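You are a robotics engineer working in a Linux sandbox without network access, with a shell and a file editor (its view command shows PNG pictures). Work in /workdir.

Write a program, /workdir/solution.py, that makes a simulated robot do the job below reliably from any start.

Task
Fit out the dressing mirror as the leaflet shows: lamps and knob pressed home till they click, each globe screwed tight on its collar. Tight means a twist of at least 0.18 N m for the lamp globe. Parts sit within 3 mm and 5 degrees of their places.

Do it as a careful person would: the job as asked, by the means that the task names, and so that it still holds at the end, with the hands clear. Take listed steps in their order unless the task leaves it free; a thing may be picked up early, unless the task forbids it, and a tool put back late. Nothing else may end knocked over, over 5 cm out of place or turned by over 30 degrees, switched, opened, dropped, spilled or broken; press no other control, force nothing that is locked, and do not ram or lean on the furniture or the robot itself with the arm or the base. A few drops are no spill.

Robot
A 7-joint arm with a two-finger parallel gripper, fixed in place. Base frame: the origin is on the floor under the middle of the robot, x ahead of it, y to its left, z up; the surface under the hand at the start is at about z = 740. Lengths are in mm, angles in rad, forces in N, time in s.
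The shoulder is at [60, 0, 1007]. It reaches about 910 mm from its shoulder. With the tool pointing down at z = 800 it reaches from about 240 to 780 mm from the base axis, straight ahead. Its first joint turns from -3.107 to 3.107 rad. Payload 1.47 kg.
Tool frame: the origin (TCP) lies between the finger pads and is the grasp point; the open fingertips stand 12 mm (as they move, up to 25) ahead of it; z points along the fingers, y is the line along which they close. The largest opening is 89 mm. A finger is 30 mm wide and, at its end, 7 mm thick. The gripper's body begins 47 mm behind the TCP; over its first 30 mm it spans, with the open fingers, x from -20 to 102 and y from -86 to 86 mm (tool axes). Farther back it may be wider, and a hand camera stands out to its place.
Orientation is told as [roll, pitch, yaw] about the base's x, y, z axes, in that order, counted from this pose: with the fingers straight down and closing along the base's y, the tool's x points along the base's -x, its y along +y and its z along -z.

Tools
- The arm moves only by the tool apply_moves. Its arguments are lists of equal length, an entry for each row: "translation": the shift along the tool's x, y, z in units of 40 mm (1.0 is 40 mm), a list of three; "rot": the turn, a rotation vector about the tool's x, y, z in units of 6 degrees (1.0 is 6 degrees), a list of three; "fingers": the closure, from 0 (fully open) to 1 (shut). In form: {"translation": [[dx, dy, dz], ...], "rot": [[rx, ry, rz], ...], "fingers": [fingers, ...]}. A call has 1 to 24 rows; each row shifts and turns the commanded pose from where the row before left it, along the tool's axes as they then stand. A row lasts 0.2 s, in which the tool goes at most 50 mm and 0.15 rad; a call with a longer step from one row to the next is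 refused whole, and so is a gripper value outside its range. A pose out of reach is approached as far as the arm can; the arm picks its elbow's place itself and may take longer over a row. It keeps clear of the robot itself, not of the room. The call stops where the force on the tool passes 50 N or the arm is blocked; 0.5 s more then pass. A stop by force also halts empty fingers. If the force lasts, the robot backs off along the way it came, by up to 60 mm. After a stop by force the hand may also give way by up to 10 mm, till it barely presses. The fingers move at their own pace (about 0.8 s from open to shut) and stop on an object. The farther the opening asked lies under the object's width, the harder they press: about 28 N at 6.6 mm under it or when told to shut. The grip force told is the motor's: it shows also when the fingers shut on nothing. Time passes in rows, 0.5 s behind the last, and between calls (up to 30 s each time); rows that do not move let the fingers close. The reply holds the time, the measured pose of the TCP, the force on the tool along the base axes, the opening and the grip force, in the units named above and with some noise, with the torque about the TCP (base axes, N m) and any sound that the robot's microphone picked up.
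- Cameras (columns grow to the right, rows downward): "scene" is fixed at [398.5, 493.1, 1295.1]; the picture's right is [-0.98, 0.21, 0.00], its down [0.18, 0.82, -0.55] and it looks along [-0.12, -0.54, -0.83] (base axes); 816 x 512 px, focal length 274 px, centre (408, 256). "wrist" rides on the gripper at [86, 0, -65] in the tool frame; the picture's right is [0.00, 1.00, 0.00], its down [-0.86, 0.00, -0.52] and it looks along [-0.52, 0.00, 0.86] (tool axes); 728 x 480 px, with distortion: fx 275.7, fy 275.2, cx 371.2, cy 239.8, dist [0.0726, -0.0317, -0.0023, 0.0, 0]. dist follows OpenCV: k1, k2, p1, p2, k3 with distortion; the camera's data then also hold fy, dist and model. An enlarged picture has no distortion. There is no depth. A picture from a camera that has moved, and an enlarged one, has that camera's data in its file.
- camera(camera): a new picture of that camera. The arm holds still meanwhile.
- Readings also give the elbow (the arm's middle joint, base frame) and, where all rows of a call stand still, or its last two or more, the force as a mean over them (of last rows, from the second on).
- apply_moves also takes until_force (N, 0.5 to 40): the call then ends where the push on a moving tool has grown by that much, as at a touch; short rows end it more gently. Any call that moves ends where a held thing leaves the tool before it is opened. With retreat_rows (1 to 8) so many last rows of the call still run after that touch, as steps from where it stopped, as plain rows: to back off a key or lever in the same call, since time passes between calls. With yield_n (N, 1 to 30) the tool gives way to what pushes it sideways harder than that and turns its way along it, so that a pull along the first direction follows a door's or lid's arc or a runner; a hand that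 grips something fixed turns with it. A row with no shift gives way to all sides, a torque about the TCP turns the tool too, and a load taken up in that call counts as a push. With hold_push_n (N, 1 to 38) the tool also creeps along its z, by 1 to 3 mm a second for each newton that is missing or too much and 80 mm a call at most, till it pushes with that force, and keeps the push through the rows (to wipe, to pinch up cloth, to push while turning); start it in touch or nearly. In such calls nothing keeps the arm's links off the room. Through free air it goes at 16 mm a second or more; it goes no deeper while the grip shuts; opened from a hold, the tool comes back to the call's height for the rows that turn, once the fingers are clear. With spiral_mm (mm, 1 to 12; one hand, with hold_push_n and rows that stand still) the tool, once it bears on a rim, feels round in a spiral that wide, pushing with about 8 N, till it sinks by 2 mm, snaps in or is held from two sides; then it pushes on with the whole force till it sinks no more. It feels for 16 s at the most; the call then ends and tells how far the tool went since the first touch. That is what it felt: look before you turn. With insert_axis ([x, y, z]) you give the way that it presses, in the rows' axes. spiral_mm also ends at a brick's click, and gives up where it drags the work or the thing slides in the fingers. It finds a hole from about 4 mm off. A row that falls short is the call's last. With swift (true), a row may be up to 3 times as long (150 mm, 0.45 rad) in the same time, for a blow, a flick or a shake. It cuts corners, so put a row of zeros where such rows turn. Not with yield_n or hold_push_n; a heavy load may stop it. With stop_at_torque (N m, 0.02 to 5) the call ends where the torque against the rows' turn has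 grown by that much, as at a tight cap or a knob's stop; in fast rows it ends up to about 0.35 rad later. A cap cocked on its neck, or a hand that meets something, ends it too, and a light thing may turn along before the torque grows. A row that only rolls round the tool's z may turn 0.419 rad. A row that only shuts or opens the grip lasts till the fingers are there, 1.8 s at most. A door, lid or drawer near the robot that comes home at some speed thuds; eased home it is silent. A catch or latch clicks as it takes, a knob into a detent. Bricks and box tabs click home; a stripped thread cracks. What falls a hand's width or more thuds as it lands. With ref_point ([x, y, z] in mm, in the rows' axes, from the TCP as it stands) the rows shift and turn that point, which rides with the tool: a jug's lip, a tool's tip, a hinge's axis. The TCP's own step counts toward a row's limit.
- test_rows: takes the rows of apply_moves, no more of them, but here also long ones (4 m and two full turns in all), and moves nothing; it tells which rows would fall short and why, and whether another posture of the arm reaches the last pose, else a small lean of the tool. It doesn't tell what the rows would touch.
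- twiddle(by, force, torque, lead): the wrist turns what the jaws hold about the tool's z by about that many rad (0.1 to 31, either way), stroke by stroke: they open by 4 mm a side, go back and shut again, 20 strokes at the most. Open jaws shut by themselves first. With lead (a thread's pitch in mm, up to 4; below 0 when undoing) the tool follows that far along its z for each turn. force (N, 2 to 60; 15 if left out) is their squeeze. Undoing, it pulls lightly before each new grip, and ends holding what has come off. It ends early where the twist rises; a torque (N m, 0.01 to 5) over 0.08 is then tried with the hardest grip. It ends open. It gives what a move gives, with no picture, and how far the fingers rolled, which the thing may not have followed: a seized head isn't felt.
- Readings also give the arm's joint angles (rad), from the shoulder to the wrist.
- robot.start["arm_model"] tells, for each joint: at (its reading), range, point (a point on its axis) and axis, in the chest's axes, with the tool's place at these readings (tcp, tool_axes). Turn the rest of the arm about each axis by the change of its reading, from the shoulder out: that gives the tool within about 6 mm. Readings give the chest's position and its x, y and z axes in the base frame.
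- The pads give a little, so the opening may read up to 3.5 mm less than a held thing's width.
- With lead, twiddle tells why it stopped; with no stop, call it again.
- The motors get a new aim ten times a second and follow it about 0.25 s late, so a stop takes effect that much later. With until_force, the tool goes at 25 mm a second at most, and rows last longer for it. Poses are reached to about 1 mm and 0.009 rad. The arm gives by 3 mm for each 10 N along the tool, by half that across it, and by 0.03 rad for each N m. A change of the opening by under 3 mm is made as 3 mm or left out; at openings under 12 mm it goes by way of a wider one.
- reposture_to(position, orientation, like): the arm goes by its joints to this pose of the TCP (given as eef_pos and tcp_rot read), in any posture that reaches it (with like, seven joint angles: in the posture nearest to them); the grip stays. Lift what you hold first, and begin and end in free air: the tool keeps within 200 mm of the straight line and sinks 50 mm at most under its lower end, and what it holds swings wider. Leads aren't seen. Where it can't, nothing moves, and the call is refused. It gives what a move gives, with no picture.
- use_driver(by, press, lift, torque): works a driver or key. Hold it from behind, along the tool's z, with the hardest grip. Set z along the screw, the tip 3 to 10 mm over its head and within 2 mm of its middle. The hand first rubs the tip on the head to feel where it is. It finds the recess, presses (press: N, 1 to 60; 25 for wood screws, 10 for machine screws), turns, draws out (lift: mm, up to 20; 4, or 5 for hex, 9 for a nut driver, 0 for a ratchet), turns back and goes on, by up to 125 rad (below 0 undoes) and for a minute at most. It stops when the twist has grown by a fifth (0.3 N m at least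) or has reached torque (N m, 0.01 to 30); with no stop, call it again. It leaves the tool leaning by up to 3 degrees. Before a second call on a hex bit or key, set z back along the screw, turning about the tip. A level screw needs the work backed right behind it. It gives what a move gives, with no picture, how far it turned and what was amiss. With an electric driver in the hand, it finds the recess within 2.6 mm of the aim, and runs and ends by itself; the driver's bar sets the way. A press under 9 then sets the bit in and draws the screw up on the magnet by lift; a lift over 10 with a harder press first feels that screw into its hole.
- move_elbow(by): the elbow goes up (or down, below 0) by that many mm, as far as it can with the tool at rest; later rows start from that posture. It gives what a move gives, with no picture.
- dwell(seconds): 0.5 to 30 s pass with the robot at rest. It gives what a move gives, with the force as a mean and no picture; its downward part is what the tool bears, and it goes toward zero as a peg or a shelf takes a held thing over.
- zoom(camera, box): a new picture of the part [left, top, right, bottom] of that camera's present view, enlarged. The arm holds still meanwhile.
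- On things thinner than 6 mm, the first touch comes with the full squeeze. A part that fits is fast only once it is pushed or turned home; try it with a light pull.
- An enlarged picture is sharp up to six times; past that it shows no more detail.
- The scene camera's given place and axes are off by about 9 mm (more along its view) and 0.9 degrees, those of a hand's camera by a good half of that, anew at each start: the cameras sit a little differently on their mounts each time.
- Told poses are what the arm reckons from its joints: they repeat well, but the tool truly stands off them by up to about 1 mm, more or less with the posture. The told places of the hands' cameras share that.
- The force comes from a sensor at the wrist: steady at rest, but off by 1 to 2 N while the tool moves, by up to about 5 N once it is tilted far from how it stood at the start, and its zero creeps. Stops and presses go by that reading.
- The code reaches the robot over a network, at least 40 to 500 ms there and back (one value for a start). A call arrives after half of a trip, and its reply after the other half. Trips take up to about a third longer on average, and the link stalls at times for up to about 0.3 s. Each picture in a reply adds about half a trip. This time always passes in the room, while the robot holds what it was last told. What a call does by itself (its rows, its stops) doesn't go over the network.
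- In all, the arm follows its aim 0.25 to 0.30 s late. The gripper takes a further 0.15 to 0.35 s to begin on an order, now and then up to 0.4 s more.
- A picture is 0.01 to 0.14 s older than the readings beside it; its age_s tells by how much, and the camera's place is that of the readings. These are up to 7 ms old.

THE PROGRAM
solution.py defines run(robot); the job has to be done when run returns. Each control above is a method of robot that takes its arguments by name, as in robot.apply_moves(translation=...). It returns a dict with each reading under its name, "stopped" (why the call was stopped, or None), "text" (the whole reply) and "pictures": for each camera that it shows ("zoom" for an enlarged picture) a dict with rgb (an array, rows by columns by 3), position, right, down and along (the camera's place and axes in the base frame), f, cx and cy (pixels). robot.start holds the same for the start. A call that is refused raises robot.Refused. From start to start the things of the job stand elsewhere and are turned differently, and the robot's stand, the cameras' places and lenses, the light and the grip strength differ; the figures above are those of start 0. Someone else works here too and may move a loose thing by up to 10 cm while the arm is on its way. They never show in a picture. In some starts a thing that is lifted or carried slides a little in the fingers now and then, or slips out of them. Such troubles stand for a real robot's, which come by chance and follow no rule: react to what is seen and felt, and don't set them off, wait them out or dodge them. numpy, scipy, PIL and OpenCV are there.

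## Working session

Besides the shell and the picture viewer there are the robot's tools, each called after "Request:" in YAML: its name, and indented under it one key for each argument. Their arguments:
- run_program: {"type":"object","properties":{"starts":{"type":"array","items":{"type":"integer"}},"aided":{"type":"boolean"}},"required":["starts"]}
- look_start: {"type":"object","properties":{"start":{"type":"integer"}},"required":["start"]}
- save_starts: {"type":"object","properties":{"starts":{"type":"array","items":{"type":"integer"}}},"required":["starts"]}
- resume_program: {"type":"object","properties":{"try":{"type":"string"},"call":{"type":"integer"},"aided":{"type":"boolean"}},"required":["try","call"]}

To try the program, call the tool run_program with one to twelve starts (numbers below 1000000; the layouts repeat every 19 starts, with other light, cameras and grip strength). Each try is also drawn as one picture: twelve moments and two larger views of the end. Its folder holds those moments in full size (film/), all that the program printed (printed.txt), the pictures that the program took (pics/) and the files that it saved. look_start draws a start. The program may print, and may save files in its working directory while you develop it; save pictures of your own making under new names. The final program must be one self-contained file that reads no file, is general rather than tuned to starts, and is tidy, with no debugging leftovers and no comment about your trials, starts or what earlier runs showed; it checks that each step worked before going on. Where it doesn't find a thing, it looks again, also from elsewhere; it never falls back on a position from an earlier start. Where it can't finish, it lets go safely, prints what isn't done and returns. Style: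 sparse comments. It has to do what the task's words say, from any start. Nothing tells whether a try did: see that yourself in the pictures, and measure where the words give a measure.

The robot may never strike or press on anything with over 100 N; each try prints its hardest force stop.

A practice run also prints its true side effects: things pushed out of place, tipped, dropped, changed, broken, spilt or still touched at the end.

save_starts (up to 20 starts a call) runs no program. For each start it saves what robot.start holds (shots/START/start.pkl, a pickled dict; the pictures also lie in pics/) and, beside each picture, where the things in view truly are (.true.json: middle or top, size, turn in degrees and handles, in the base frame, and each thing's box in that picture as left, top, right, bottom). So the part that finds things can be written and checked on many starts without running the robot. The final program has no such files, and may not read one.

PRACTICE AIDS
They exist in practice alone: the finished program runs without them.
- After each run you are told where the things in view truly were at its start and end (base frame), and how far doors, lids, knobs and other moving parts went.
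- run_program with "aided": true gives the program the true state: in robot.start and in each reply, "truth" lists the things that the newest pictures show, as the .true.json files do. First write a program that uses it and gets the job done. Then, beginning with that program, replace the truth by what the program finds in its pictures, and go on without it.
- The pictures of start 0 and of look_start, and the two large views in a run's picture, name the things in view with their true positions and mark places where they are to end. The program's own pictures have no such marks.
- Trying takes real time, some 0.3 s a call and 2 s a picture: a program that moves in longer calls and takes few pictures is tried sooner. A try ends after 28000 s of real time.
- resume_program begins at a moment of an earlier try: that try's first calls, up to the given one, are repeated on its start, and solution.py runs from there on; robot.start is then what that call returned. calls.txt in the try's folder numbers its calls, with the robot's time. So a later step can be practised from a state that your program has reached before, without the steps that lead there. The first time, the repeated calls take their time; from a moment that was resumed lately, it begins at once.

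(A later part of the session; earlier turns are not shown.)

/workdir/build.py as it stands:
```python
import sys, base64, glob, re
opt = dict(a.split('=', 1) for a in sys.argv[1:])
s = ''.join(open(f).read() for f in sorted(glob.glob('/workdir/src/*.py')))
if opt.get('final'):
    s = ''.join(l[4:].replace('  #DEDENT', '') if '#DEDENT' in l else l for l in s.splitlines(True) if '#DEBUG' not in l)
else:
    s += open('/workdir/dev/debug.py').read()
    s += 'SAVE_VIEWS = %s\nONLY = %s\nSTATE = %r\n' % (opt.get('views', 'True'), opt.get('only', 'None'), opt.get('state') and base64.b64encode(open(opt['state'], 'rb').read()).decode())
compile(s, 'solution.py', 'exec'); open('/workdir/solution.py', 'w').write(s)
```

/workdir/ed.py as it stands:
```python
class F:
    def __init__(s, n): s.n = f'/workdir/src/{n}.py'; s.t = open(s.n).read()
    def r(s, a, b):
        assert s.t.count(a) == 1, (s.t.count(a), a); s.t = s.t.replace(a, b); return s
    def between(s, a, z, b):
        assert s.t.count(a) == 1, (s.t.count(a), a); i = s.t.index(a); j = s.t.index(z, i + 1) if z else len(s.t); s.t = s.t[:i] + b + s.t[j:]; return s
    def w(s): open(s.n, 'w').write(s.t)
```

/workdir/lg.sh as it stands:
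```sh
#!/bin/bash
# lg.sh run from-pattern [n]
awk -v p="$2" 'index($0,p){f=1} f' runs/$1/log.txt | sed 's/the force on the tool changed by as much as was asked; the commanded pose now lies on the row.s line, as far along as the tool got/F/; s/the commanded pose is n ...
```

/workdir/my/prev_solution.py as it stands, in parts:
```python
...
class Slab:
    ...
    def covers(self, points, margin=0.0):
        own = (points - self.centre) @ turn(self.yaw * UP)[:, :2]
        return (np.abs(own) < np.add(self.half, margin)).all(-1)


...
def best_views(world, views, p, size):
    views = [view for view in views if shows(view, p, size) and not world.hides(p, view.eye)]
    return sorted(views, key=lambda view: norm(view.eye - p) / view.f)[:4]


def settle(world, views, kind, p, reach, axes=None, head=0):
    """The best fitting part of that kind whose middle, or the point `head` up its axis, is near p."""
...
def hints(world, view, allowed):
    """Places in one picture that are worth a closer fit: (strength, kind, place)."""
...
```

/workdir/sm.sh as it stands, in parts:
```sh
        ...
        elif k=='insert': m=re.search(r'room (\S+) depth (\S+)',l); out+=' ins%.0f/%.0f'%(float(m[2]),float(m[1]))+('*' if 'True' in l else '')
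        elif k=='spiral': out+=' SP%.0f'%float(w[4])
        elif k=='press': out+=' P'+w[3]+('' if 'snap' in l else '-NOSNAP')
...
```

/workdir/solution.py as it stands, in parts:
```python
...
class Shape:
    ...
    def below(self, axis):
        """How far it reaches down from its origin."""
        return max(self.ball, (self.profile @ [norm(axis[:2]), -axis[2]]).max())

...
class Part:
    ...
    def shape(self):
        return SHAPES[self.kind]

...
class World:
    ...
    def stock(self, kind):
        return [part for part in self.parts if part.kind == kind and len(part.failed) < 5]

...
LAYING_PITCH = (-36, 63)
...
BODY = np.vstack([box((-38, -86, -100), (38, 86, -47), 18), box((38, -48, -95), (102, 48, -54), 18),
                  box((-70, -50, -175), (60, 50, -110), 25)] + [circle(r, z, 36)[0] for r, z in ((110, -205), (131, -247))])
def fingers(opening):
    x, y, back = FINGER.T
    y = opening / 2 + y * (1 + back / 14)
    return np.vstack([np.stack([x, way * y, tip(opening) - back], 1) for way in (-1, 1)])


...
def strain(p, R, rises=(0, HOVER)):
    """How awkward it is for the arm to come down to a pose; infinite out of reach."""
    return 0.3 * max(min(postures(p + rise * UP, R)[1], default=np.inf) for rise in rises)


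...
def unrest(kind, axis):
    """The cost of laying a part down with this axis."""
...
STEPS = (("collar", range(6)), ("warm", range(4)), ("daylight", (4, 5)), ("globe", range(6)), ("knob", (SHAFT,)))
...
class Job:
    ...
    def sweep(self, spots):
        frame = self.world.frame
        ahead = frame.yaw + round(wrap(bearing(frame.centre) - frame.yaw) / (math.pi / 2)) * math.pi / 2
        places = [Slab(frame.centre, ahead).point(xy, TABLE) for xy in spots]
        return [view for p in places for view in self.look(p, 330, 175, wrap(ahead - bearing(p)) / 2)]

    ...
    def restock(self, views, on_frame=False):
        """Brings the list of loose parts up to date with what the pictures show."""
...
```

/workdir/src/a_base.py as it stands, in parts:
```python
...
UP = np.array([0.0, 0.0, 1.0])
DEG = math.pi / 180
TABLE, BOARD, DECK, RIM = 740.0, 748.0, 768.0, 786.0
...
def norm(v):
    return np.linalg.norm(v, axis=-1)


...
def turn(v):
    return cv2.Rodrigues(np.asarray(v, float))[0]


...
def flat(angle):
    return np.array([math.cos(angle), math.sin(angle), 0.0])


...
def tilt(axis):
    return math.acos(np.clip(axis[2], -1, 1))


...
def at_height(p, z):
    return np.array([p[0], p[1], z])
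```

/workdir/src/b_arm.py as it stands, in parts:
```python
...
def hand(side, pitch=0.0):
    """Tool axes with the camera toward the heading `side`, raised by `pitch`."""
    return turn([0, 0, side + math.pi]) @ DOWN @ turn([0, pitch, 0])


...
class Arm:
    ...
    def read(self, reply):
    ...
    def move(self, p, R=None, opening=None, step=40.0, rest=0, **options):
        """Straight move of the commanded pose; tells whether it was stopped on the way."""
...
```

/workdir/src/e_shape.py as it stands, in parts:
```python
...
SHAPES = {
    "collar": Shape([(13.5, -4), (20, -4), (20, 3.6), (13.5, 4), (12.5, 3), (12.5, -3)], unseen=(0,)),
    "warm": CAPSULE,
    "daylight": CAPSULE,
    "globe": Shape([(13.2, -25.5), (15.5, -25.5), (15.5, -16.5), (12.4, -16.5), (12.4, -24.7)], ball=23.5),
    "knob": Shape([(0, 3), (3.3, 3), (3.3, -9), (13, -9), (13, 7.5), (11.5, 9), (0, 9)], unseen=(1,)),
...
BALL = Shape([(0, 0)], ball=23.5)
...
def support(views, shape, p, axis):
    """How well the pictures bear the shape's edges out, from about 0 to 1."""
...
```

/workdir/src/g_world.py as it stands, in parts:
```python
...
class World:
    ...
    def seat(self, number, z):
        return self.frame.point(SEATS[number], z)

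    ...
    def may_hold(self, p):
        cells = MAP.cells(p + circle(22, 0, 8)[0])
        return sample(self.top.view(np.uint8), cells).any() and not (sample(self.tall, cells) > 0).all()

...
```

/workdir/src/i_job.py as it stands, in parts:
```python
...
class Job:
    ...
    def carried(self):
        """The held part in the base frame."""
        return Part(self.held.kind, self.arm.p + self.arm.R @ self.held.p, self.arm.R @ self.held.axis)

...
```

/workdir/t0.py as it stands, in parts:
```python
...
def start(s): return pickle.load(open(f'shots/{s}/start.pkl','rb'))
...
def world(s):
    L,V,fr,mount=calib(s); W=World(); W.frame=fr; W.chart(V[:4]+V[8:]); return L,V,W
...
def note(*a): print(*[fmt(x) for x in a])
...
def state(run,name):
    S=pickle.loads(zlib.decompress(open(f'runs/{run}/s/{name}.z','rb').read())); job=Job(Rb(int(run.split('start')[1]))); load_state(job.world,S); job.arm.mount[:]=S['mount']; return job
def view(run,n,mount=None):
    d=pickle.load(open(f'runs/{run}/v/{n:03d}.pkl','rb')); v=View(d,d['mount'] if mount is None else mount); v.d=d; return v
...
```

View /workdir/my/o.png

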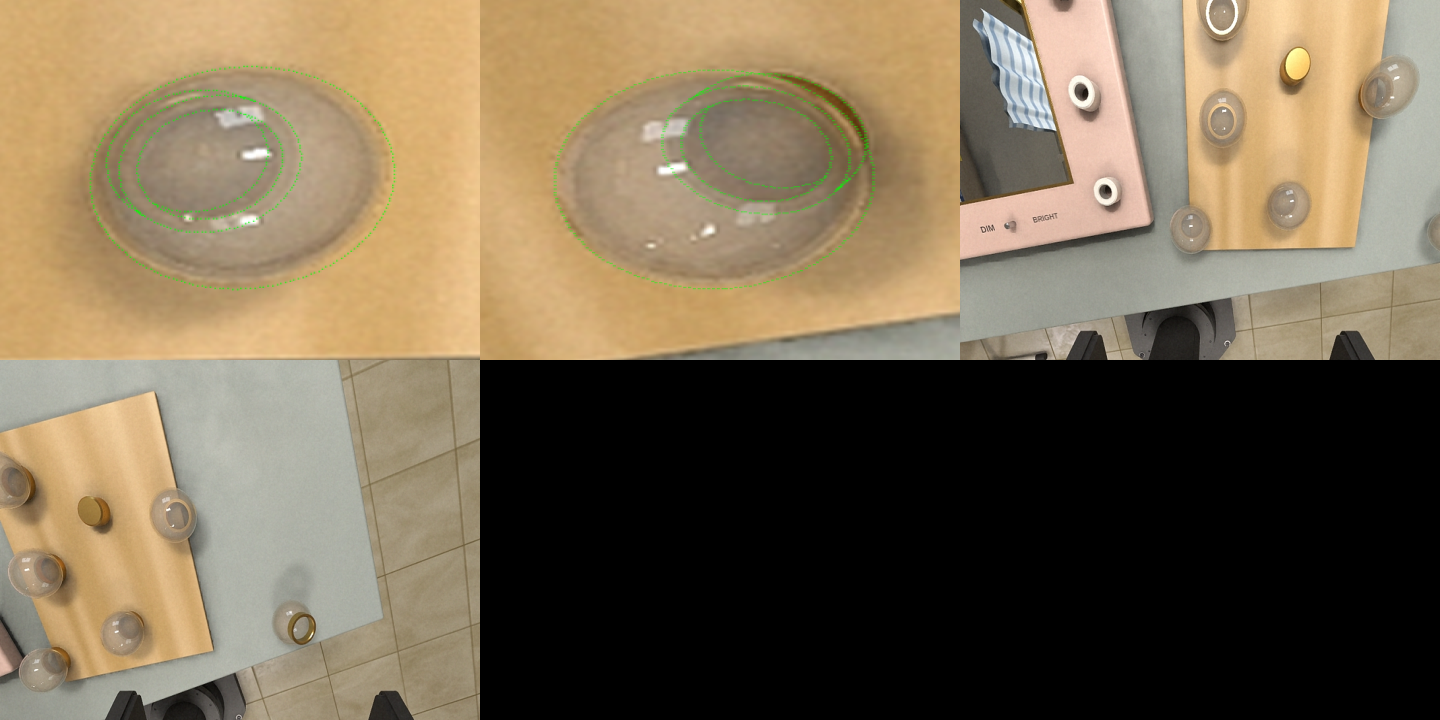

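```bash
cd /workdir; cat > t9.py <<'E'
exec(open('t0.py').read())
CREDIBLE=0.4
for run in sys.argv[1:]:
    job=state(run,'collar0'); W=job.world; m=job.arm.mount
    V=[view(run,n,m) for n in range(1,14)]
    known=[x for x in W.parts if x.kind!='globe']
    out=[];tried=[]
    ok=lambda p: W.may_hold(p) and not W.frame.covers(p)
    for s,k,p in sorted((h for v in V for h in hints(W,v,ok) if h[1]=='globe'),key=lambda h:-h[0]):
        if not ok(p) or any(norm(q-p)<6 for q in tried): continue
        tried.append(p); x=settle(W,V,'globe',p,9)
        if x and x.score>0.35 and not any(norm(x.p-y.p)<20 and y.score>x.score for y in out):
            out=[y for y in out if norm(x.p-y.p)>=20]+[x]
    print(run)
    for x in sorted(out,key=lambda x:-x.score):
        B=best_views(W,V,x.p,25); print('  ',x.p.round(),round(tilt(x.axis)/DEG),'score %.2f full %.2f ball %.2f'%(x.score,support(B,SHAPES['globe'],x.p,x.axis)/.46,support(B,BALL,x.p,x.axis)),len(B))
E
(python3 t9.py 035_start7 035_start8 029_start3 029_start6 > my/a.txt &  python3 t9.py 035_start10 035_start11 026_start0 029_start1 > my/b.txt; wait); cat my/a.txt my/b.txt
```

```text
035_start7
   [648. -19. 763.] 159 score 1.52 full 1.38 ball 0.42 1
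   [575. 255. 773.] 0 score 1.13 full 1.03 ball 0.54 4
   [687. 141. 774.] 1 score 1.03 full 0.94 ball 0.48 2
   [477. 225. 773.] 0 score 0.82 full 0.74 ball 0.43 4
   [641. 304. 774.] 1 score 0.76 full 0.69 ball 0.43 3
   [557. 153. 774.] 1 score 0.64 full 0.59 ball 0.35 2
   [ 74. 638. 763.] 102 score 0.53 full 0.64 ball 0.27 2
   [263. 550. 766.] 3 score 0.40 full 0.57 ball 0.23 3
035_start8
   [787.  41. 763.] 159 score 1.58 full 1.44 ball 0.48 1
   [595. 209. 774.] 1 score 1.22 full 1.11 ball 0.56 4
   [741. 179. 774.] 0 score 1.04 full 0.94 ball 0.49 3
   [556. 127. 774.] 0 score 0.96 full 0.87 ball 0.51 3
   [654. 267. 774.] 0 score 0.94 full 0.86 ball 0.49 2
   [598.  46. 774.] 1 score 0.78 full 0.71 ball 0.46 2
   [152. 632. 766.] 3 score 0.52 full 0.64 ball 0.27 2
   [625. -76. 763.] 102 score 0.52 full 0.67 ball 0.25 1
   [221. 578. 777.] 13 score 0.49 full 0.72 ball 0.22 2
   [ 684. -135.  763.] 80 score 0.47 full 0.59 ball 0.26 1
   [132. 503. 766.] 4 score 0.46 full 0.66 ball 0.23 2
   [ 188. 1003.  763.] 105 score 0.45 full 0.53 ball 0.28 1
   [266. 533. 774.] 4 score 0.44 full 0.57 ball 0.25 3
   [ 62. 587. 766.] 4 score 0.38 full 0.63 ball 0.20 2
   [-86. 639. 764.] 131 score 0.38 full 0.52 ball 0.24 1
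   [-123.  674.  763.] 104 score 0.37 full 0.47 ball 0.26 1
   [557.  -8. 763.] 106 score 0.36 full 0.28 ball 0.19 2
   [ 59. 492. 763.] 105 score 0.36 full 0.35 ball 0.11 2
   [ 651. -102.  763.] 78 score 0.36 full 0.53 ball 0.23 1
   [-29. 579. 764.] 99 score 0.35 full 0.63 ball 0.19 1
029_start3
   [553. -69. 774.] 1 score 1.16 full 1.06 ball 0.57 3
   [ 561. -223.  774.] 1 score 1.07 full 0.97 ball 0.50 2
   [ 644. -222.  774.] 1 score 0.99 full 0.90 ball 0.55 3
   [640. -98. 773.] 1 score 0.95 full 0.87 ball 0.46 4
   [467. -76. 774.] 0 score 0.94 full 0.85 ball 0.49 4
   [ 504. -385.  763.] 78 score 0.82 full 0.86 ball 0.31 1
   [567. 332. 769.] 18 score 0.61 full 0.69 ball 0.29 2
   [547. 491. 766.] 4 score 0.56 full 0.66 ball 0.28 2
   [565. 406. 774.] 3 score 0.44 full 0.58 ball 0.25 2
   [479. 422. 766.] 4 score 0.43 full 0.59 ball 0.24 2
   [463. 518. 766.] 2 score 0.39 full 0.57 ball 0.23 2
   [844. 729. 763.] 103 score 0.39 full 0.48 ball 0.27 1
   [495. 336. 766.] 2 score 0.38 full 0.57 ball 0.22 4
029_start6
   [772.  46. 763.] 160 score 1.53 full 1.39 ball 0.45 1
   [607. 242. 773.] 1 score 1.24 full 1.04 ball 0.50 4
   [677. 193. 774.] 1 score 1.12 full 1.02 ball 0.53 3
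   [485.  96. 773.] 1 score 1.02 full 0.93 ball 0.45 2
   [559. 175. 774.] 1 score 1.02 full 0.93 ball 0.52 4
   [568.  20. 774.] 1 score 0.85 full 0.77 ball 0.42 2
   [ 87. 534. 766.] 2 score 0.58 full 0.70 ball 0.27 2
   [267. 492. 766.] 3 score 0.49 full 0.59 ball 0.26 3
   [885. -27. 764.] 80 score 0.49 full 0.24 ball 0.18 2
   [944.  32. 763.] 79 score 0.47 full 0.53 ball 0.29 1
   [1009.   96.  763.] 109 score 0.47 full 0.74 ball 0.21 1
   [913.   1. 763.] 105 score 0.46 full 0.71 ball 0.21 1
   [ 56. 872. 763.] 99 score 0.42 full 0.60 ball 0.23 1
   [977.  65. 764.] 106 score 0.41 full 0.50 ball 0.27 1
   [1077.   86.  763.] 135 score 0.40 full 0.48 ball 0.27 1
   [193. 555. 771.] 160 score 0.40 full 0.45 ball 0.29 2
   [-134.  611.  763.] 76 score 0.39 full 0.48 ball 0.27 1
   [116. 932. 763.] 106 score 0.38 full 0.49 ball 0.25 1
   [152. 680. 766.] 2 score 0.38 full 0.63 ball 0.20 3
   [151. 966. 763.] 78 score 0.38 full 0.48 ball 0.26 1
   [  3. 818. 763.] 80 score 0.35 full 0.69 ball 0.17 1
035_start10
   [580. 232. 774.] 1 score 1.14 full 1.04 ball 0.52 4
   [756. 187. 773.] 1 score 1.08 full 0.99 ball 0.57 3
   [662. 133. 773.] 1 score 1.02 full 0.92 ball 0.53 2
   [512. 149. 773.] 0 score 1.01 full 0.92 ball 0.41 3
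   [670. 276. 773.] 1 score 0.94 full 0.66 ball 0.41 3
   [637.  48. 769.] 17 score 0.85 full 0.77 ball 0.40 2
   [121. 577. 766.] 3 score 0.73 full 0.75 ball 0.32 2
   [366. 571. 769.] 19 score 0.55 full 0.63 ball 0.27 4
   [278. 511. 766.] 2 score 0.53 full 0.62 ball 0.28 3
   [181. 996. 763.] 106 score 0.51 full 0.55 ball 0.30 1
   [217. 581. 774.] 4 score 0.49 full 0.68 ball 0.24 2
   [157. 634. 766.] 3 score 0.48 full 0.63 ball 0.26 2
   [492.  58. 763.] 104 score 0.44 full 0.49 ball 0.29 1
   [-102.  676.  764.] 105 score 0.39 full 0.67 ball 0.19 1
   [155. 970. 764.] 107 score 0.39 full 0.51 ball 0.25 1
   [174. 493. 768.] 16 score 0.35 full 0.62 ball 0.19 3
035_start11
   [661. -78. 763.] 158 score 1.59 full 1.45 ball 0.47 1
   [747.   4. 763.] 159 score 1.55 full 1.41 ball 0.45 1
   [548. 216. 774.] 1 score 1.31 full 1.19 ball 0.63 2
   [614. 152. 774.] 0 score 1.25 full 1.14 ball 0.57 2
   [627. 252. 774.] 1 score 1.14 full 1.01 ball 0.55 2
   [515.  89. 774.] 0 score 1.00 full 0.91 ball 0.50 3
   [ 86. 542. 765.] 1 score 0.57 full 0.66 ball 0.29 2
   [133. 500. 778.] 17 score 0.48 full 0.64 ball 0.25 2
   [152. 964. 763.] 79 score 0.47 full 0.53 ball 0.30 1
   [196. 552. 771.] 161 score 0.43 full 0.48 ball 0.29 2
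   [184. 445. 766.] 2 score 0.39 full 0.57 ball 0.22 4
   [120. 932. 764.] 78 score 0.38 full 0.47 ball 0.27 1
   [ 98. 909. 763.] 83 score 0.36 full 0.61 ball 0.20 1
   [231. 498. 774.] 4 score 0.35 full 0.55 ball 0.21 4
026_start0
   [ 472. -306.  763.] 159 score 1.48 full 0.75 ball 0.35 2
   [505. -58. 774.] 0 score 1.18 full 1.07 ball 0.57 3
   [ 592. -179.  774.] 1 score 1.08 full 0.99 ball 0.50 4
   [588. -55. 773.] 1 score 1.06 full 0.96 ball 0.49 4
   [406. -33. 774.] 1 score 0.99 full 0.90 ball 0.48 3
   [ 511. -182.  774.] 1 score 0.96 full 0.87 ball 0.48 2
   [445. 522. 766.] 3 score 0.57 full 0.69 ball 0.27 2
   [448. 455. 771.] 105 score 0.57 full 0.78 ball 0.24 2
   [494. 377. 765.] 3 score 0.50 full 0.62 ball 0.27 3
   [411. 388. 769.] 21 score 0.46 full 0.57 ball 0.21 2
   [515. 455. 771.] 161 score 0.45 full 0.48 ball 0.31 2
029_start1
   [ 556. -425.  763.] 159 score 1.56 full 1.42 ball 0.47 1
   [ 430. -159.  766.] 0 score 1.30 full 1.19 ball 0.54 1
   [ 622. -164.  774.] 1 score 1.26 full 1.07 ball 0.48 3
   [ 552. -208.  774.] 2 score 1.09 full 0.99 ball 0.53 3
   [ 622. -288.  774.] 1 score 1.04 full 0.95 ball 0.47 3
   [ 444. -237.  774.] 3 score 0.71 full 0.67 ball 0.35 2
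   [446. 283. 763.] 105 score 0.51 full 0.59 ball 0.28 3
   [531. 431. 767.] 4 score 0.51 full 0.69 ball 0.24 3
   [516. 353. 777.] 15 score 0.48 full 0.67 ball 0.24 2
   [432. 378. 766.] 5 score 0.48 full 0.61 ball 0.26 2
   [515. 284. 774.] 5 score 0.47 full 0.69 ball 0.22 3
   [337. 619. 763.] 76 score 0.46 full 0.52 ball 0.29 1
   [605. 343. 771.] 79 score 0.42 full 0.29 ball 0.15 2
   [412. 449. 766.] 1 score 0.42 full 0.57 ball 0.24 2
   [613. 675. 763.] 78 score 0.38 full 0.49 ball 0.25 1
   [341. 166. 763.] 74 score 0.36 full 0.45 ball 0.11 2
```

```bash
cd /workdir; ./lg.sh 035_start11 '===== warm 0' 14 220; ./lg.sh 035_start7 '===== warm 1' 12 220; ./lg.sh 035_start11 '===== daylight 5' 10 220; ./lg.sh 029_start3 '===== warm 3' 12 220;
```

```text
 347 #43 ===== warm 0 real 663
 360 #45 hover warm[280.5 648.6 756.3] t90 1.24 1.29 (([ 1.5, -0.4,  0.3]), 90)
 360 #45 grasp warm [280.5 648.6 756.3] 90.48 cost 14.27 pitch -0.00 37.00 47.00 [-3.5  0.  17.5]
 367 #45 shut 37.30 [0.00 0.00 0.80]
 373 #46 held [-1.1 -0.  -0. ] -9.66 3.92 57.20 [1.30 1.29 1.29 1.29]
 376 #47 held [ 0.5  0.1 -0.3] 3.92 8.47 57.22 [1.22 1.22 1.22 1.22]
 381 #47 lay False [ 0.1  0.3 -0.8] warm[132.1 552.3 779.6] t88 62.50
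 388 #48 stock + warm(144,549,756 t88 1.44) - warm[137.6 550.5 757.3] t82
 394 #49 hover warm[144.1 549.9 756.1] t90 1.66 1.90 (([ 2.1, -1.1,  0.1]), 90)
 394 #49 grasp warm [144.1 549.9 756.1] 90.13 cost 4.41 pitch -25.00 15.99 25.99 [-2.4  0.  25.7]
 401 #49 shut 15.50 [-0.10 0.40 0.80]
 407 #50 held [-0.2  0.2  0.8] 64.98 64.85 0.49 [1.68 1.68 1.35 1.21]
 407 #50 seat [ 0.2 -0.1  0.1] 0.59
 414 #50 insert warm 0 room 6.92 depth 6.47 off [-0.2 -0.1] [-0.40 -0.20 1.20] False 
 427 #52 ===== warm 1 real 722
 430 #53 stock + cup(185,715,761 t0 1.02) - cup[184.9 715.1 761.9] t0
 436 #54 hover warm[198.3 662.7 755.9] t90 1.32 1.20
 436 #54 grasp warm [198.3 662.7 755.9] 89.60 cost 15.28 pitch -0.00 37.00 44.00 [-0.5 -0.  18. ]
 443 #54 shut 36.80 [-0.60 -0.30 0.30]
 450 #55 held [-0.7 -0.2  0.2] -130.33 -143.84 -57.29 [1.24 1.24 1.24 1.24]
 455 #55 lay False [ 0.  -0.2 -0.9] warm[170.1 589.8 763.5] t90 -33.50
 461 #56 gone warm [170.1 589.8 763.5] 0.67
 461 #56 stock + warm(181,596,756 t89 1.03) -
 466 #57 hover warm[181.7 596.4 756.4] t90 1.47 1.91
 466 #57 grasp warm [181.7 596.4 756.4] 89.66 cost 3.39 pitch -24.66 15.99 25.99 [-3.9  0.  26. ]
 472 #57 shut 16.00 [-0.10 -0.40 0.40]
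 795 #79 ===== daylight 5 real 1311
 807 #81 hover daylight[346.8 564.6 756.2] t90 1.54 1.42 (([ 1.8, -0.4,  0.2]), 90)
 807 #81 grasp daylight [346.8 564.6 756.2] 89.51 cost 14.29 pitch 0.00 37.00 47.00 [-0.5 -0.  17.6]
 814 #81 shut 37.00 [-0.40 -1.20 1.40]
 823 #82 held [-0.6  0.8  0.4] -147.06 114.24 57.29 [1.17 1.17 1.17 1.17]
 826 #83 held [-1.1 -0.2  0.1] 114.24 126.90 57.29 [1.22 1.22 1.22 1.22]
 832 #83 lay False [ 0.1  0.1 -0.5] daylight[188.  510.2 761.2] t90 36.50
 843 #85 hover daylight[189.5 507.3 756.2] t90 1.61 1.77 (([ 1.5, -0.7,  0.2]), 90)
 843 #85 grasp daylight [189.5 507.3 756.2] 90.02 cost 3.87 pitch -25.00 15.99 25.99 [-2.4 -0.  25.7]
 850 #85 shut 15.80 [-0.20 -0.70 1.20]
 516 #67 ===== warm 3 real 613
 525 #69 hover warm[652.4 255.1 748. ] t90 1.33 1.62 (([0.4, 0.1, 0. ]), 90)
 525 #69 grasp warm [652.4 255.1 748. ] 89.54 cost 17.23 pitch 0.00 37.00 44.00 [-12.5  -0.   17.8]
 531 #69 shut 36.60 [-0.30 0.00 -0.10]
 538 #70 held [-0.5 -0.5  0.8] 125.40 20.63 -57.29 [1.40 1.40 1.40 1.40]
 538 #70 TROUBLE there is no free spot within reach
 538 #70   at [553.1 379.4 822. ] 36.60 None 
 543 #71 held [ 0.1  1.1 -0.2] 20.63 -66.55 -57.30 [1.09 0.07 0.08 0.07]
 546 #72 held [-0.6 -0.4  0.1] -66.55 -105.15 -57.30 [1.30 1.30 1.29 1.29]
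 548 #73 held [ 1.1  0.3 -0.5] -105.15 -91.21 -57.29 [1.31 1.31 1.30 1.31]
 553 #73 lay False [ 0.9 -0.3 -0.5] warm[544.9 379.7 755.9] t90 -1.00
 558 #74 stock + warm(545,379,756 t90 1.57) - warm[540.3 382.7 756.7] t93
```

```bash
cd /workdir; python3 - <<'E'
from ed import F
F('h_plan').r('''        return 4 * abs(slant - 90)
''','''        return 4 * max(abs(slant - 90) - 2, 0)
''').r('''    pitch = min(np.arange(*LAYING_PITCH, 0.5) * DEG, key=lambda pitch: unrest(held.kind, hand(0, pitch) @ axis) + pitch ** 2)
''','''    hull_points = np.vstack([fingers(width), BODY]) - held.p

    def harm(pitch):
        R = hand(0, pitch)
        drop = -(hull_points @ R[2]).min() - held.shape.below(R @ axis)
        return unrest(held.kind, R @ axis) + pitch ** 2 + 1.5 * max(drop, 0)

    pitch = min(np.arange(*LAYING_PITCH, 0.5) * DEG, key=harm)
''').r('''strain(p, R) + rise + detour, p + rise * UP, R, part))''','''strain(p, R) + rise + rise ** 2 / 4 + detour, p + rise * UP, R, part))''').w()
F('f_detect').r('"globe": 0.46','"globe": 0.42').w()
F('i_job').r('''                return self.restock(views)
''','''                self.restock(views)
                if any(len(world.stock(kind)) < len(numbers) for kind, numbers in STEPS):
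                    self.restock(self.sweep(BETWEEN) + views)
                return
''').r('''OUTSKIRTS =''','''BETWEEN = ((30, 300), (-130, 330), (30, 520), (30, -300), (-130, -330), (30, -520))
OUTSKIRTS =''').w()
E
awk '$2>246 && $2<265' runs/035_start7/calls.txt;  cat src/a_base.py src/b_arm.py > solution.py; cat >> solution.py <<'E'

def run(robot):
    np.set_printoptions(precision=1, suppress=True, linewidth=200)
    arm=Arm(robot); arm.closure=1.0
    t=arm.p.copy(); R=arm.R.copy(); print(t,arm.force,robot.start['text'][:600])
    def show(tag): print(tag,arm.p-t,arm.force,arm.last['torque'],str(arm.stopped)[:60],arm.last['clock'],arm.last['text'][-300:] if 'spiral' in tag else '')
    ax=(-UP @ arm.R).tolist()
    for opts in (dict(hold_push_n=9,spiral_mm=3),dict(hold_push_n=4,spiral_mm=3),dict(hold_push_n=2,spiral_mm=2),dict(hold_push_n=4,spiral_mm=2)):
        arm.move(arm.aim[0],insert_axis=ax,**opts); show('spiral%s'%opts)
        arm.move(at_height(arm.p,t[2]+6),R,step=3); arm.move(t+[0.3,-0.6,6],R); arm.move(t+[0.3,-0.6,-14],step=1.2,until_force=7); show('down')
    arm.move(at_height(arm.p,t[2]+30))
E
```

```text
105 248.2 s reposture_to
106 248.5 s zoom
107 249.8 s apply_moves
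108 252.0 s apply_moves
109 254.7 s apply_moves
110 260.1 s apply_moves
111 261.5 s apply_moves
112 262.8 s apply_moves
113 264.0 s apply_moves
114 264.3 s zoom
```

Request:
resume_program:
  try: "035_start7"
  call: 109

```text
start 7: the program ran to its end; ended at 298 s after 17 calls; force stops 4, the hardest at 50 N; side effects: lm collar4 is still touched; picture: runs/036_start7/film.png
truly, at the start (base frame, mm): mirror frame middle [431.0, 453.0, 763.0], turned -45.0 degrees; lamp collar middle [131.0, 677.0, 752.0], turned -53.0 degrees; lamp collar middle [204.0, 791.0, 748.0], turned 142.0 degrees; lamp collar middle [258.0, 552.0, 750.0], turned 38.0 degrees; lamp collar middle [77.0, 637.0, 752.0], turned -53.0 degrees; lamp collar middle [77.0, 570.0, 750.0], turned 128.0 degrees; lamp collar middle [198.0, 533.0, 752.0], turned 135.0 degrees; warm lamp capsule middle [327.0, 635.0, 756.0], turned 152.0 degrees; lamp globe middle [477.0, 224.0, 773.0], turned 50.0 degrees; daylight lamp capsule middle [334.0, 745.0, 748.0], turned 69.0 degrees; lamp globe middle [648.0, -20.0, 764.0], turned 137.0 degrees; warm lamp capsule middle [310.0, 730.0, 748.0], turned 7.0 degrees; lamp globe middle [574.0, 254.0, 773.0], turned -53.0 degrees; warm lamp capsule middle [157.0, 730.0, 756.0], turned -84.0 degrees; lamp globe middle [686.0, 140.0, 773.0], turned -65.0 degrees; daylight lamp capsule middle [244.0, 662.0, 756.0], turned -169.0 degrees
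truly, at the end (base frame, mm): mirror frame middle [432.0, 453.0, 763.0], turned -45.0 degrees; lamp collar middle [569.0, 428.0, 772.0], turned 66.0 degrees; lamp collar middle [204.0, 791.0, 748.0], turned 142.0 degrees; lamp collar middle [258.0, 552.0, 750.0], turned 38.0 degrees; lamp collar middle [456.0, 315.0, 772.0], turned -94.0 degrees; lamp collar middle [407.0, 591.0, 817.0], turned -150.0 degrees; lamp collar middle [294.0, 478.0, 772.0], turned -100.0 degrees; warm lamp capsule middle [327.0, 635.0, 756.0], turned 152.0 degrees; daylight lamp capsule middle [334.0, 745.0, 748.0], turned 69.0 degrees; warm lamp capsule middle [310.0, 730.0, 748.0], turned 7.0 degrees; lamp globe middle [574.0, 254.0, 773.0], turned -53.0 degrees; warm lamp capsule middle [157.0, 730.0, 756.0], turned -84.0 degrees; daylight lamp capsule middle [244.0, 662.0, 756.0], turned -169.0 degrees; lamp globe middle [640.0, 303.0, 773.0], turned -53.0 degrees; warm lamp capsule middle [198.0, 662.0, 756.0], turned 175.0 degrees; mirror leaflet middle [603.0, 655.0, 873.0], turned -47.0 degrees
 -1.04]
elbow: [198.2, 230.0, 1134.8]
joints allow a turn about the tool's z of: [4.363, -2.269]
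chest position: [0.1, 0.2, 1006.9]
chest axes: [[1.0, 0.0, 0.0], [0.0, 1.0, 0.0], [0.0, 0.0, 1.0]]
stopped in row 10: the force on the tool changed by as much as was asked; the commanded pose now lies on the row's line, as far along as the tool got
spiral{'hold_push_n': 9, 'spiral_mm': 3} [ -1.1   1.1 -15.3] [0.3 0.  1.2] [0.04, 0.02, 0.0] stopped in row 1: the force on the tool passed its limit at  260.3 [-1.2, 0.8, 0.2]
chest position: [0.1, 0.2, 1006.9]
chest axes: [[1.0, 0.0, 0.0], [0.0, 1.0, 0.0], [0.0, 0.0, 1.0]]
stops so far: 1, the hardest at 50 N
stopped in row 1: the force on the tool passed its limit at 50 N (the readings are from after the stop); the commanded pose is now the measured one
down [  0.    0.2 -13.8] [-2.9  0.5  0.8] [0.13, 0.05, -0.01] None 267.8 
spiral{'hold_push_n': 4, 'spiral_mm': 3} [ -0.1  -0.4 -14.7] [-1.4  0.4  0.6] [0.09, 0.06, -0.01] stopped in row 1: the force on the tool passed its limit at  270.2 [0.1, -0.4, 0.7]
chest position: [0.1, 0.2, 1006.9]
chest axes: [[1.0, 0.0, 0.0], [0.0, 1.0, 0.0], [0.0, 0.0, 1.0]]
stops so far: 2, the hardest at 50 N
stopped in row 1: the force on the tool passed its limit at 50 N (the readings are from after the stop); the commanded pose is now the measured one
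down [  0.3  -0.2 -14.3] [-0.2 -0.5  0. ] [0.1, -0.01, 0.0] None 277.5 
spiral{'hold_push_n': 2, 'spiral_mm': 2} [ -0.2  -1.1 -15.2] [-0.1  0.   0.8] [0.11, 0.03, -0.01] stopped in row 1: the force on the tool passed its limit at  280.4 .0, -0.5]
chest position: [0.1, 0.1, 1006.9]
chest axes: [[1.0, 0.0, 0.0], [0.0, 1.0, 0.0001], [0.0, -0.0001, 1.0]]
stops so far: 3, the hardest at 50 N
stopped in row 1: the force on the tool passed its limit at 50 N (the readings are from after the stop); the commanded pose is now the measured one
down [  0.2  -0.5 -15. ] [-0.2 -0.5  0.2] [0.07, -0.04, 0.01] None 287.9 
spiral{'hold_push_n': 4, 'spiral_mm': 2} [  0.8   0.1 -15.3] [-0.4 -0.4  0.8] [0.06, -0.04, -0.01] stopped in row 1: the force on the tool passed its limit at  289.6 0.5, 0.5]
chest position: [0.1, 0.1, 1006.9]
chest axes: [[1.0, 0.0, 0.0], [0.0, 1.0, 0.0001], [0.0, -0.0001, 1.0]]
stops so far: 4, the hardest at 50 N
stopped in row 1: the force on the tool passed its limit at 50 N (the readings are from after the stop); the commanded pose is now the measured one
down [  0.   -0.2 -14.3] [-0.3 -0.5  0. ] [0.08, -0.04, 0.01] None 297.2
```

```bash
cd /workdir; python3 - <<'E'
from ed import F
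F('b_arm').r('''step=40.0, rest=0, **options):
        """Straight move of the commanded pose; tells whether it was stopped on the way."""''','''step=40.0, wobble=0.0, **options):
        """Moves the commanded pose along a line, or a helix round it; tells whether it was stopped on the way."""''').between('''        shifts = [((R0 @ turn(spin * i / n)).T''','''            if reply["stopped"]:
                self.aim''','''        path = np.linspace(p0, p, n + 1)
        path[1:-1] += wobble * np.array([flat(0.8 * i) for i in range(n + 1)])[1:-1]
        shifts = [(shift @ R0 @ turn(spin * i / n) / 40).tolist() for i, shift in enumerate(np.diff(path, axis=0))]
        for i in range(0, n, 24):
            rows = shifts[i:i + 24]
            reply = self.read(self.robot.apply_moves(translation=rows, rot=[(spin / n / (6 * DEG)).tolist()] * len(rows),
                                                     fingers=[self.closure] * len(rows), **options))
''').w()
E
grep -n "rest=" src/*.py; cat src/a_base.py src/b_arm.py > solution.py; cat >> solution.py <<'E'

def run(robot):
    np.set_printoptions(precision=1, suppress=True, linewidth=200)
    arm=Arm(robot); arm.closure=1.0
    t=arm.p.copy(); R=arm.R.copy()
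    def show(tag): print(tag,arm.p-t,arm.force,str(arm.stopped)[:60],arm.last['clock'])
    arm.move(t-14.3*UP,step=0.4,wobble=1.2,until_force=12); show('wob')
    for off in ([1.2,0],[0,1.2],[-1.2,0],[0,-1.2],[2,0],[0,2],[-2,0],[0,-2]):
        c=t+[off[0],off[1],0]
        arm.move(at_height(arm.p,t[2]+7),R,step=3); arm.move(c+7*UP,R)
        if arm.move(c-14.3*UP,step=1.2,until_force=7):
            show('stop %s'%off)
            arm.move(c-14.3*UP,step=0.4,wobble=1.2,until_force=12); show('  wob')
        else: show('in %s'%off)
    arm.move(at_height(arm.p,t[2]+30))
E
```

```text
(no output)
```

Request:
resume_program:
  try: "035_start7"
  call: 109

```text
start 7: the program ran to its end; ended at 358 s after 35 calls; force stops 0; side effects: lm collar4 is still touched; picture: runs/037_start7/film.png
truly, at the start (base frame, mm): mirror frame middle [431.0, 453.0, 763.0], turned -45.0 degrees; lamp collar middle [131.0, 677.0, 752.0], turned -53.0 degrees; lamp collar middle [204.0, 791.0, 748.0], turned 142.0 degrees; lamp collar middle [258.0, 552.0, 750.0], turned 38.0 degrees; lamp collar middle [77.0, 637.0, 752.0], turned -53.0 degrees; lamp collar middle [77.0, 570.0, 750.0], turned 128.0 degrees; lamp collar middle [198.0, 533.0, 752.0], turned 135.0 degrees; warm lamp capsule middle [327.0, 635.0, 756.0], turned 152.0 degrees; lamp globe middle [477.0, 224.0, 773.0], turned 50.0 degrees; daylight lamp capsule middle [334.0, 745.0, 748.0], turned 69.0 degrees; lamp globe middle [648.0, -20.0, 764.0], turned 137.0 degrees; warm lamp capsule middle [310.0, 730.0, 748.0], turned 7.0 degrees; lamp globe middle [574.0, 254.0, 773.0], turned -53.0 degrees; warm lamp capsule middle [157.0, 730.0, 756.0], turned -84.0 degrees; lamp globe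 middle [686.0, 140.0, 773.0], turned -65.0 degrees; daylight lamp capsule middle [244.0, 662.0, 756.0], turned -169.0 degrees
truly, at the end (base frame, mm): mirror frame middle [431.0, 452.0, 763.0], turned -45.0 degrees; lamp collar middle [569.0, 428.0, 772.0], turned 66.0 degrees; lamp collar middle [204.0, 791.0, 748.0], turned 142.0 degrees; lamp collar middle [258.0, 552.0, 750.0], turned 38.0 degrees; lamp collar middle [456.0, 314.0, 772.0], turned -94.0 degrees; lamp collar middle [407.0, 589.0, 818.0], turned -150.0 degrees; lamp collar middle [294.0, 477.0, 772.0], turned -99.0 degrees; warm lamp capsule middle [327.0, 635.0, 756.0], turned 152.0 degrees; daylight lamp capsule middle [334.0, 745.0, 748.0], turned 69.0 degrees; warm lamp capsule middle [310.0, 730.0, 748.0], turned 7.0 degrees; lamp globe middle [574.0, 254.0, 773.0], turned -53.0 degrees; warm lamp capsule middle [157.0, 730.0, 756.0], turned -84.0 degrees; daylight lamp capsule middle [244.0, 662.0, 756.0], turned -169.0 degrees; lamp globe middle [640.0, 303.0, 773.0], turned -53.0 degrees; warm lamp capsule middle [198.0, 662.0, 756.0], turned 175.0 degrees; dimmer knob middle [651.0, 222.0, 757.0], turned 34.0 degrees
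wob [  0.1   0.6 -13.6] [-0.3 -0.9  0.3] None 263.5
stop [1.2, 0] [2.3 0.6 2.6] [-0.3 -0.8  0.6] stopped in row 10: the force on the tool changed by as much  269.6
  wob [  0.3  -0.6 -14.7] [-1.3  0.1 -0.4] None 279.8
stop [0, 1.2] [-0.2  0.7  0.2] [-0.3 -0.9  0.2] stopped in row 11: the force on the tool changed by as much  286.1
  wob [ -0.7   0.7 -14.7] [-0.5 -3.1  0.6] None 295.0
in [-1.2, 0] [ -1.4   0.5 -14.4] [-0.3 -0.9  0.2] None 302.7
in [0, -1.2] [ -0.2  -0.8 -14.2] [-0.2 -0.7  0.1] None 310.6
stop [2, 0] [0.6 0.8 0.7] [-1.8 -1.5  0.9] stopped in row 10: the force on the tool changed by as much  316.7
  wob [  0.5  -0.3 -14.5] [-4.9 -0.2  1.6] None 325.9
stop [0, 2] [0.6 1.4 1.4] [-0.6 -0.9  0.3] stopped in row 10: the force on the tool changed by as much  331.9
  wob [ -0.1   0.6 -14.4] [-1.9 -4.9  1.8] None 341.6
in [-2, 0] [ -1.4  -0.4 -14.5] [-0.1 -0.6  0.5] None 349.3
in [0, -2] [ -0.4  -1.2 -13.7] [-0.5  3.2  0.9] None 357.1
```

```bash
cd /workdir; python3 - <<'E'
from ed import F
f=F('i_job')
f.r('''        seat, R = world.seat(number, RIM), None
        for _ in range(3):''','''        seat, R = world.seat(number, RIM), None
        for attempt in range(3):''')
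f.r('''            if engaged < self.carried().p[2] < entry + 4 and arm.width > 10:
                arm.move(arm.aim[0], hold_push_n=9''','''            if engaged < self.carried().p[2] < entry + 4 and arm.width > 10:
                arm.move(p, step=0.4, wobble=1.2, until_force=10)
                note("  wobble depth", entry - self.carried().p[2], "off", (arm.p - p)[:2], bool(arm.last["stopped"]), arm.sounds)  #DEBUG
            if engaged < self.carried().p[2] < entry + 4 and arm.width > 10 and attempt:
                arm.move(arm.aim[0], hold_push_n=9''')
f.w()
E
sed -i "s/        elif k=='spiral'/        elif k=='wobble': out+=' WB%.0f'%float(w[4])\n        elif k=='spiral'/" sm.sh; python3 build.py; df -h /workdir | tail -1
```

```text
/dev/vda        252G  4.2G   78G   6% /
```

Request:
run_program:
  starts: [14,15,17,18]
  aided: true

```text
start 14: the program ran to its end; ended at 1498 s after 581 calls; force stops 0; side effects: none; picture: runs/038_start14/film.png
truly, at the start (base frame, mm): mirror frame middle [368.0, 448.0, 763.0], turned -45.0 degrees; lamp collar middle [36.0, 667.0, 752.0], turned 43.0 degrees; lamp collar middle [144.0, 797.0, 749.0], turned -42.0 degrees; lamp collar middle [96.0, 748.0, 750.0], turned -136.0 degrees; lamp collar middle [13.0, 616.0, 752.0], turned -46.0 degrees; lamp collar middle [128.0, 600.0, 752.0], turned 32.0 degrees; lamp collar middle [144.0, 521.0, 752.0], turned 80.0 degrees; warm lamp capsule middle [166.0, 732.0, 756.0], turned 148.0 degrees; lamp globe middle [435.0, 131.0, 773.0], turned -99.0 degrees; daylight lamp capsule middle [258.0, 776.0, 748.0], turned -108.0 degrees; lamp globe middle [559.0, 80.0, 773.0], turned 1.0 degrees; warm lamp capsule middle [334.0, 698.0, 748.0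], turned 106.0 degrees; lamp globe middle [505.0, 209.0, 773.0], turned -34.0 degrees; warm lamp capsule middle [226.0, 555.0, 748.0], turned -127.0 degrees; lamp globe middle [631.0, 180.0, 773.0], turned 139.0 degrees; daylight lamp capsule middle [210.0, 647.0, 756.0], turned 153.0 degrees
truly, at the end (base frame, mm): mirror frame middle [367.0, 447.0, 763.0], turned -45.0 degrees; lamp collar middle [285.0, 528.0, 772.0], turned 58.0 degrees; lamp collar middle [342.0, 585.0, 772.0], turned 6.0 degrees; lamp collar middle [449.0, 367.0, 772.0], turned -64.0 degrees; lamp collar middle [230.0, 472.0, 772.0], turned 38.0 degrees; lamp collar middle [505.0, 423.0, 772.0], turned -124.0 degrees; lamp collar middle [392.0, 309.0, 772.0], turned 135.0 degrees; warm lamp capsule middle [342.0, 585.0, 793.0], turned -180.0 degrees; lamp globe middle [285.0, 528.0, 801.0], turned 41.0 degrees; daylight lamp capsule middle [285.0, 528.0, 793.0], turned 179.0 degrees; lamp globe middle [229.0, 472.0, 801.0], turned 135.0 degrees; warm lamp capsule middle [505.0, 423.0, 793.0], turned 78.0 degrees; lamp globe middle [505.0, 423.0, 801.0], turned -44.0 degrees; warm lamp capsule middle [392.0, 310.0, 793.0], turned 98.0 degrees; lamp globe middle [448.0, 366.0, 801.0], turned 49.0 degrees; daylight lamp capsule middle [448.0, 366.0, 793.0], turned 154.0 degrees
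The mirror is fitted out.

start 15: the program ran to its end; ended at 1823 s after 609 calls; force stops 0; side effects: none; picture: runs/038_start15/film.png
truly, at the start (base frame, mm): mirror frame middle [431.0, 453.0, 763.0], turned -45.0 degrees; lamp collar middle [130.0, 675.0, 752.0], turned -39.0 degrees; lamp collar middle [184.0, 633.0, 752.0], turned -39.0 degrees; lamp collar middle [212.0, 577.0, 752.0], turned -146.0 degrees; lamp collar middle [68.0, 618.0, 752.0], turned -8.0 degrees; lamp collar middle [123.0, 561.0, 752.0], turned -1.0 degrees; lamp collar middle [179.0, 514.0, 752.0], turned 27.0 degrees; warm lamp capsule middle [350.0, 719.0, 748.0], turned 64.0 degrees; lamp globe middle [483.0, 174.0, 773.0], turned 134.0 degrees; daylight lamp capsule middle [285.0, 699.0, 756.0], turned -78.0 degrees; lamp globe middle [573.0, 105.0, 773.0], turned -37.0 degrees; warm lamp capsule middle [307.0, 791.0, 748.0], turned -16.0 degrees; lamp globe middle [547.0, 222.0, 773.0], turned -137.0 degrees; warm lamp capsule middle [334.0, 622.0, 748.0], turned -17.0 degrees; lamp globe middle [689.0, 163.0, 773.0], turned -67.0 degrees; daylight lamp capsule middle [156.0, 711.0, 756.0], turned 23.0 degrees
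truly, at the end (base frame, mm): mirror frame middle [432.0, 452.0, 763.0], turned -45.0 degrees; lamp collar middle [513.0, 371.0, 772.0], turned -69.0 degrees; lamp collar middle [407.0, 591.0, 772.0], turned 166.0 degrees; lamp collar middle [350.0, 534.0, 772.0], turned -166.0 degrees; lamp collar middle [457.0, 315.0, 772.0], turned 87.0 degrees; lamp collar middle [294.0, 477.0, 772.0], turned 154.0 degrees; lamp collar middle [570.0, 428.0, 772.0], turned -143.0 degrees; warm lamp capsule middle [569.0, 427.0, 793.0], turned 164.0 degrees; lamp globe middle [294.0, 477.0, 801.0], turned -167.0 degrees; daylight lamp capsule middle [350.0, 534.0, 793.0], turned 157.0 degrees; lamp globe middle [350.0, 534.0, 801.0], turned 126.0 degrees; warm lamp capsule middle [407.0, 590.0, 793.0], turned -164.0 degrees; lamp globe middle [513.0, 371.0, 801.0], turned 163.0 degrees; warm lamp capsule middle [294.0, 477.0, 793.0], turned -130.0 degrees; lamp globe middle [407.0, 590.0, 801.0], turned -97.0 degrees; daylight lamp capsule middle [513.0, 371.0, 793.0], turned 169.0 degrees
Trying again: the globe is not home
The mirror is fitted out.

start 17: the program ran to its end; ended at 297 s after 175 calls; force stops 0; side effects: none; picture: runs/038_start17/film.png
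truly, at the start (base frame, mm): mirror frame middle [397.0, 411.0, 763.0], turned -44.0 degrees; lamp collar middle [223.0, 520.0, 752.0], turned -47.0 degrees; lamp collar middle [88.0, 632.0, 752.0], turned 131.0 degrees; lamp collar middle [289.0, 569.0, 750.0], turned -135.0 degrees; lamp collar middle [128.0, 575.0, 752.0], turned 44.0 degrees; lamp collar middle [79.0, 530.0, 752.0], turned 45.0 degrees; lamp collar middle [126.0, 450.0, 750.0], turned 86.0 degrees; warm lamp capsule middle [294.0, 737.0, 748.0], turned 151.0 degrees; lamp globe middle [497.0, 130.0, 773.0], turned 64.0 degrees; daylight lamp capsule middle [312.0, 669.0, 748.0], turned 4.0 degrees; lamp globe middle [645.0, -30.0, 764.0], turned -23.0 degrees; warm lamp capsule middle [237.0, 751.0, 748.0], turned -155.0 degrees; lamp globe middle [524.0, 209.0, 773.0], turned -49.0 degrees; warm lamp capsule middle [127.0, 688.0, 756.0], turned -84.0 degrees; lamp globe middle [637.0, 94.0, 773.0], turned 141.0 degrees; daylight lamp capsule middle [238.0, 638.0, 756.0], turned -114.0 degrees
truly, at the end (base frame, mm): mirror frame middle [397.0, 411.0, 763.0], turned -44.0 degrees; lamp collar middle [223.0, 520.0, 752.0], turned -47.0 degrees; lamp collar middle [88.0, 632.0, 752.0], turned 131.0 degrees; lamp collar middle [289.0, 569.0, 750.0], turned -135.0 degrees; lamp collar middle [128.0, 575.0, 752.0], turned 44.0 degrees; lamp collar middle [79.0, 530.0, 752.0], turned 45.0 degrees; lamp collar middle [126.0, 450.0, 750.0], turned 86.0 degrees; warm lamp capsule middle [294.0, 737.0, 748.0], turned 151.0 degrees; lamp globe middle [497.0, 130.0, 773.0], turned 64.0 degrees; daylight lamp capsule middle [312.0, 669.0, 748.0], turned 4.0 degrees; lamp globe middle [645.0,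 -30.0, 764.0], turned -23.0 degrees; warm lamp capsule middle [237.0, 751.0, 748.0], turned -155.0 degrees; lamp globe middle [524.0, 209.0, 773.0], turned -49.0 degrees; warm lamp capsule middle [127.0, 688.0, 756.0], turned -84.0 degrees; lamp globe middle [637.0, 94.0, 773.0], turned 141.0 degrees; daylight lamp capsule middle [238.0, 638.0, 756.0], turned -114.0 degrees
Trying again: there is no room to take the collar
Trying again: there is no room to take the collar
Trying again: there is no room to take the collar
Trying again: there is no room to take the collar
Trying again: there is no room to take the collar
Stopping: no loose collar is to be found
Not done: collar on socket 1, collar on socket 2, collar on socket 3, collar on socket 4, collar on socket 5, collar on socket 6, warm on socket 1, warm on socket 2, warm on socket 3, warm on socket 4, daylight on socket 5, daylight on socket 6, globe on socket 1, globe on socket 2, globe on socket 3, globe on socket 4, globe on socket 5, globe on socket 6, knob on the shaft

start 18: the program ran to its end; ended at 468 s after 207 calls; force stops 0; side effects: none; picture: runs/038_start18/film.png
truly, at the start (base frame, mm): mirror frame middle [411.0, 385.0, 763.0], turned -139.0 degrees; lamp collar middle [116.0, 613.0, 752.0], turned 101.0 degrees; lamp collar middle [160.0, 523.0, 752.0], turned -153.0 degrees; lamp collar middle [233.0, 499.0, 752.0], turned -45.0 degrees; lamp collar middle [47.0, 523.0, 749.0], turned 58.0 degrees; lamp collar middle [99.0, 468.0, 748.0], turned 29.0 degrees; lamp collar middle [159.0, 422.0, 750.0], turned 120.0 degrees; warm lamp capsule middle [198.0, 714.0, 753.0], turned 105.0 degrees; lamp globe middle [489.0, 85.0, 765.0], turned -133.0 degrees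; daylight lamp capsule middle [316.0, 661.0, 748.0], turned 113.0 degrees; lamp globe middle [552.0, 23.0, 773.0], turned -59.0 degrees; warm lamp capsule middle [347.0, 581.0, 756.0], turned -111.0 degrees; lamp globe middle [618.0, 163.0, 773.0], turned -143.0 degrees; warm lamp capsule middle [137.0, 662.0, 748.0], turned 155.0 degrees; lamp globe middle [657.0, 67.0, 773.0], turned -11.0 degrees; daylight lamp capsule middle [195.0, 607.0, 756.0], turned -113.0 degrees
truly, at the end (base frame, mm): mirror frame middle [411.0, 385.0, 763.0], turned -139.0 degrees; lamp collar middle [446.0, 520.0, 772.0], turned -59.0 degrees; lamp collar middle [271.0, 370.0, 772.0], turned -57.0 degrees; lamp collar middle [376.0, 248.0, 772.0], turned 95.0 degrees; lamp collar middle [549.0, 399.0, 772.0], turned 99.0 degrees; lamp collar middle [324.0, 309.0, 772.0], turned 160.0 degrees; lamp collar middle [159.0, 422.0, 750.0], turned 120.0 degrees; warm lamp capsule middle [198.0, 714.0, 753.0], turned 105.0 degrees; lamp globe middle [489.0, 85.0, 765.0], turned -133.0 degrees; daylight lamp capsule middle [316.0, 661.0, 748.0], turned 113.0 degrees; lamp globe middle [552.0, 23.0, 773.0], turned -59.0 degrees; warm lamp capsule middle [347.0, 581.0, 756.0], turned -111.0 degrees; lamp globe middle [618.0, 163.0, 773.0], turned -143.0 degrees; warm lamp capsule middle [137.0, 662.0, 748.0], turned 155.0 degrees; lamp globe middle [657.0, 67.0, 773.0], turned -11.0 degrees; daylight lamp capsule middle [195.0, 607.0, 756.0], turned -113.0 degrees
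Trying again: there is no room to take the collar
Trying again: there is no room to take the collar
Trying again: there is no room to take the collar
Trying again: there is no room to take the collar
Trying again: there is no room to take the collar
Stopping: no loose collar is to be found
Not done: collar on socket 6, warm on socket 1, warm on socket 2, warm on socket 3, warm on socket 4, daylight on socket 5, daylight on socket 6, globe on socket 1, globe on socket 2, globe on socket 3, globe on socket 4, globe on socket 5, globe on socket 6, knob on the shaft
```

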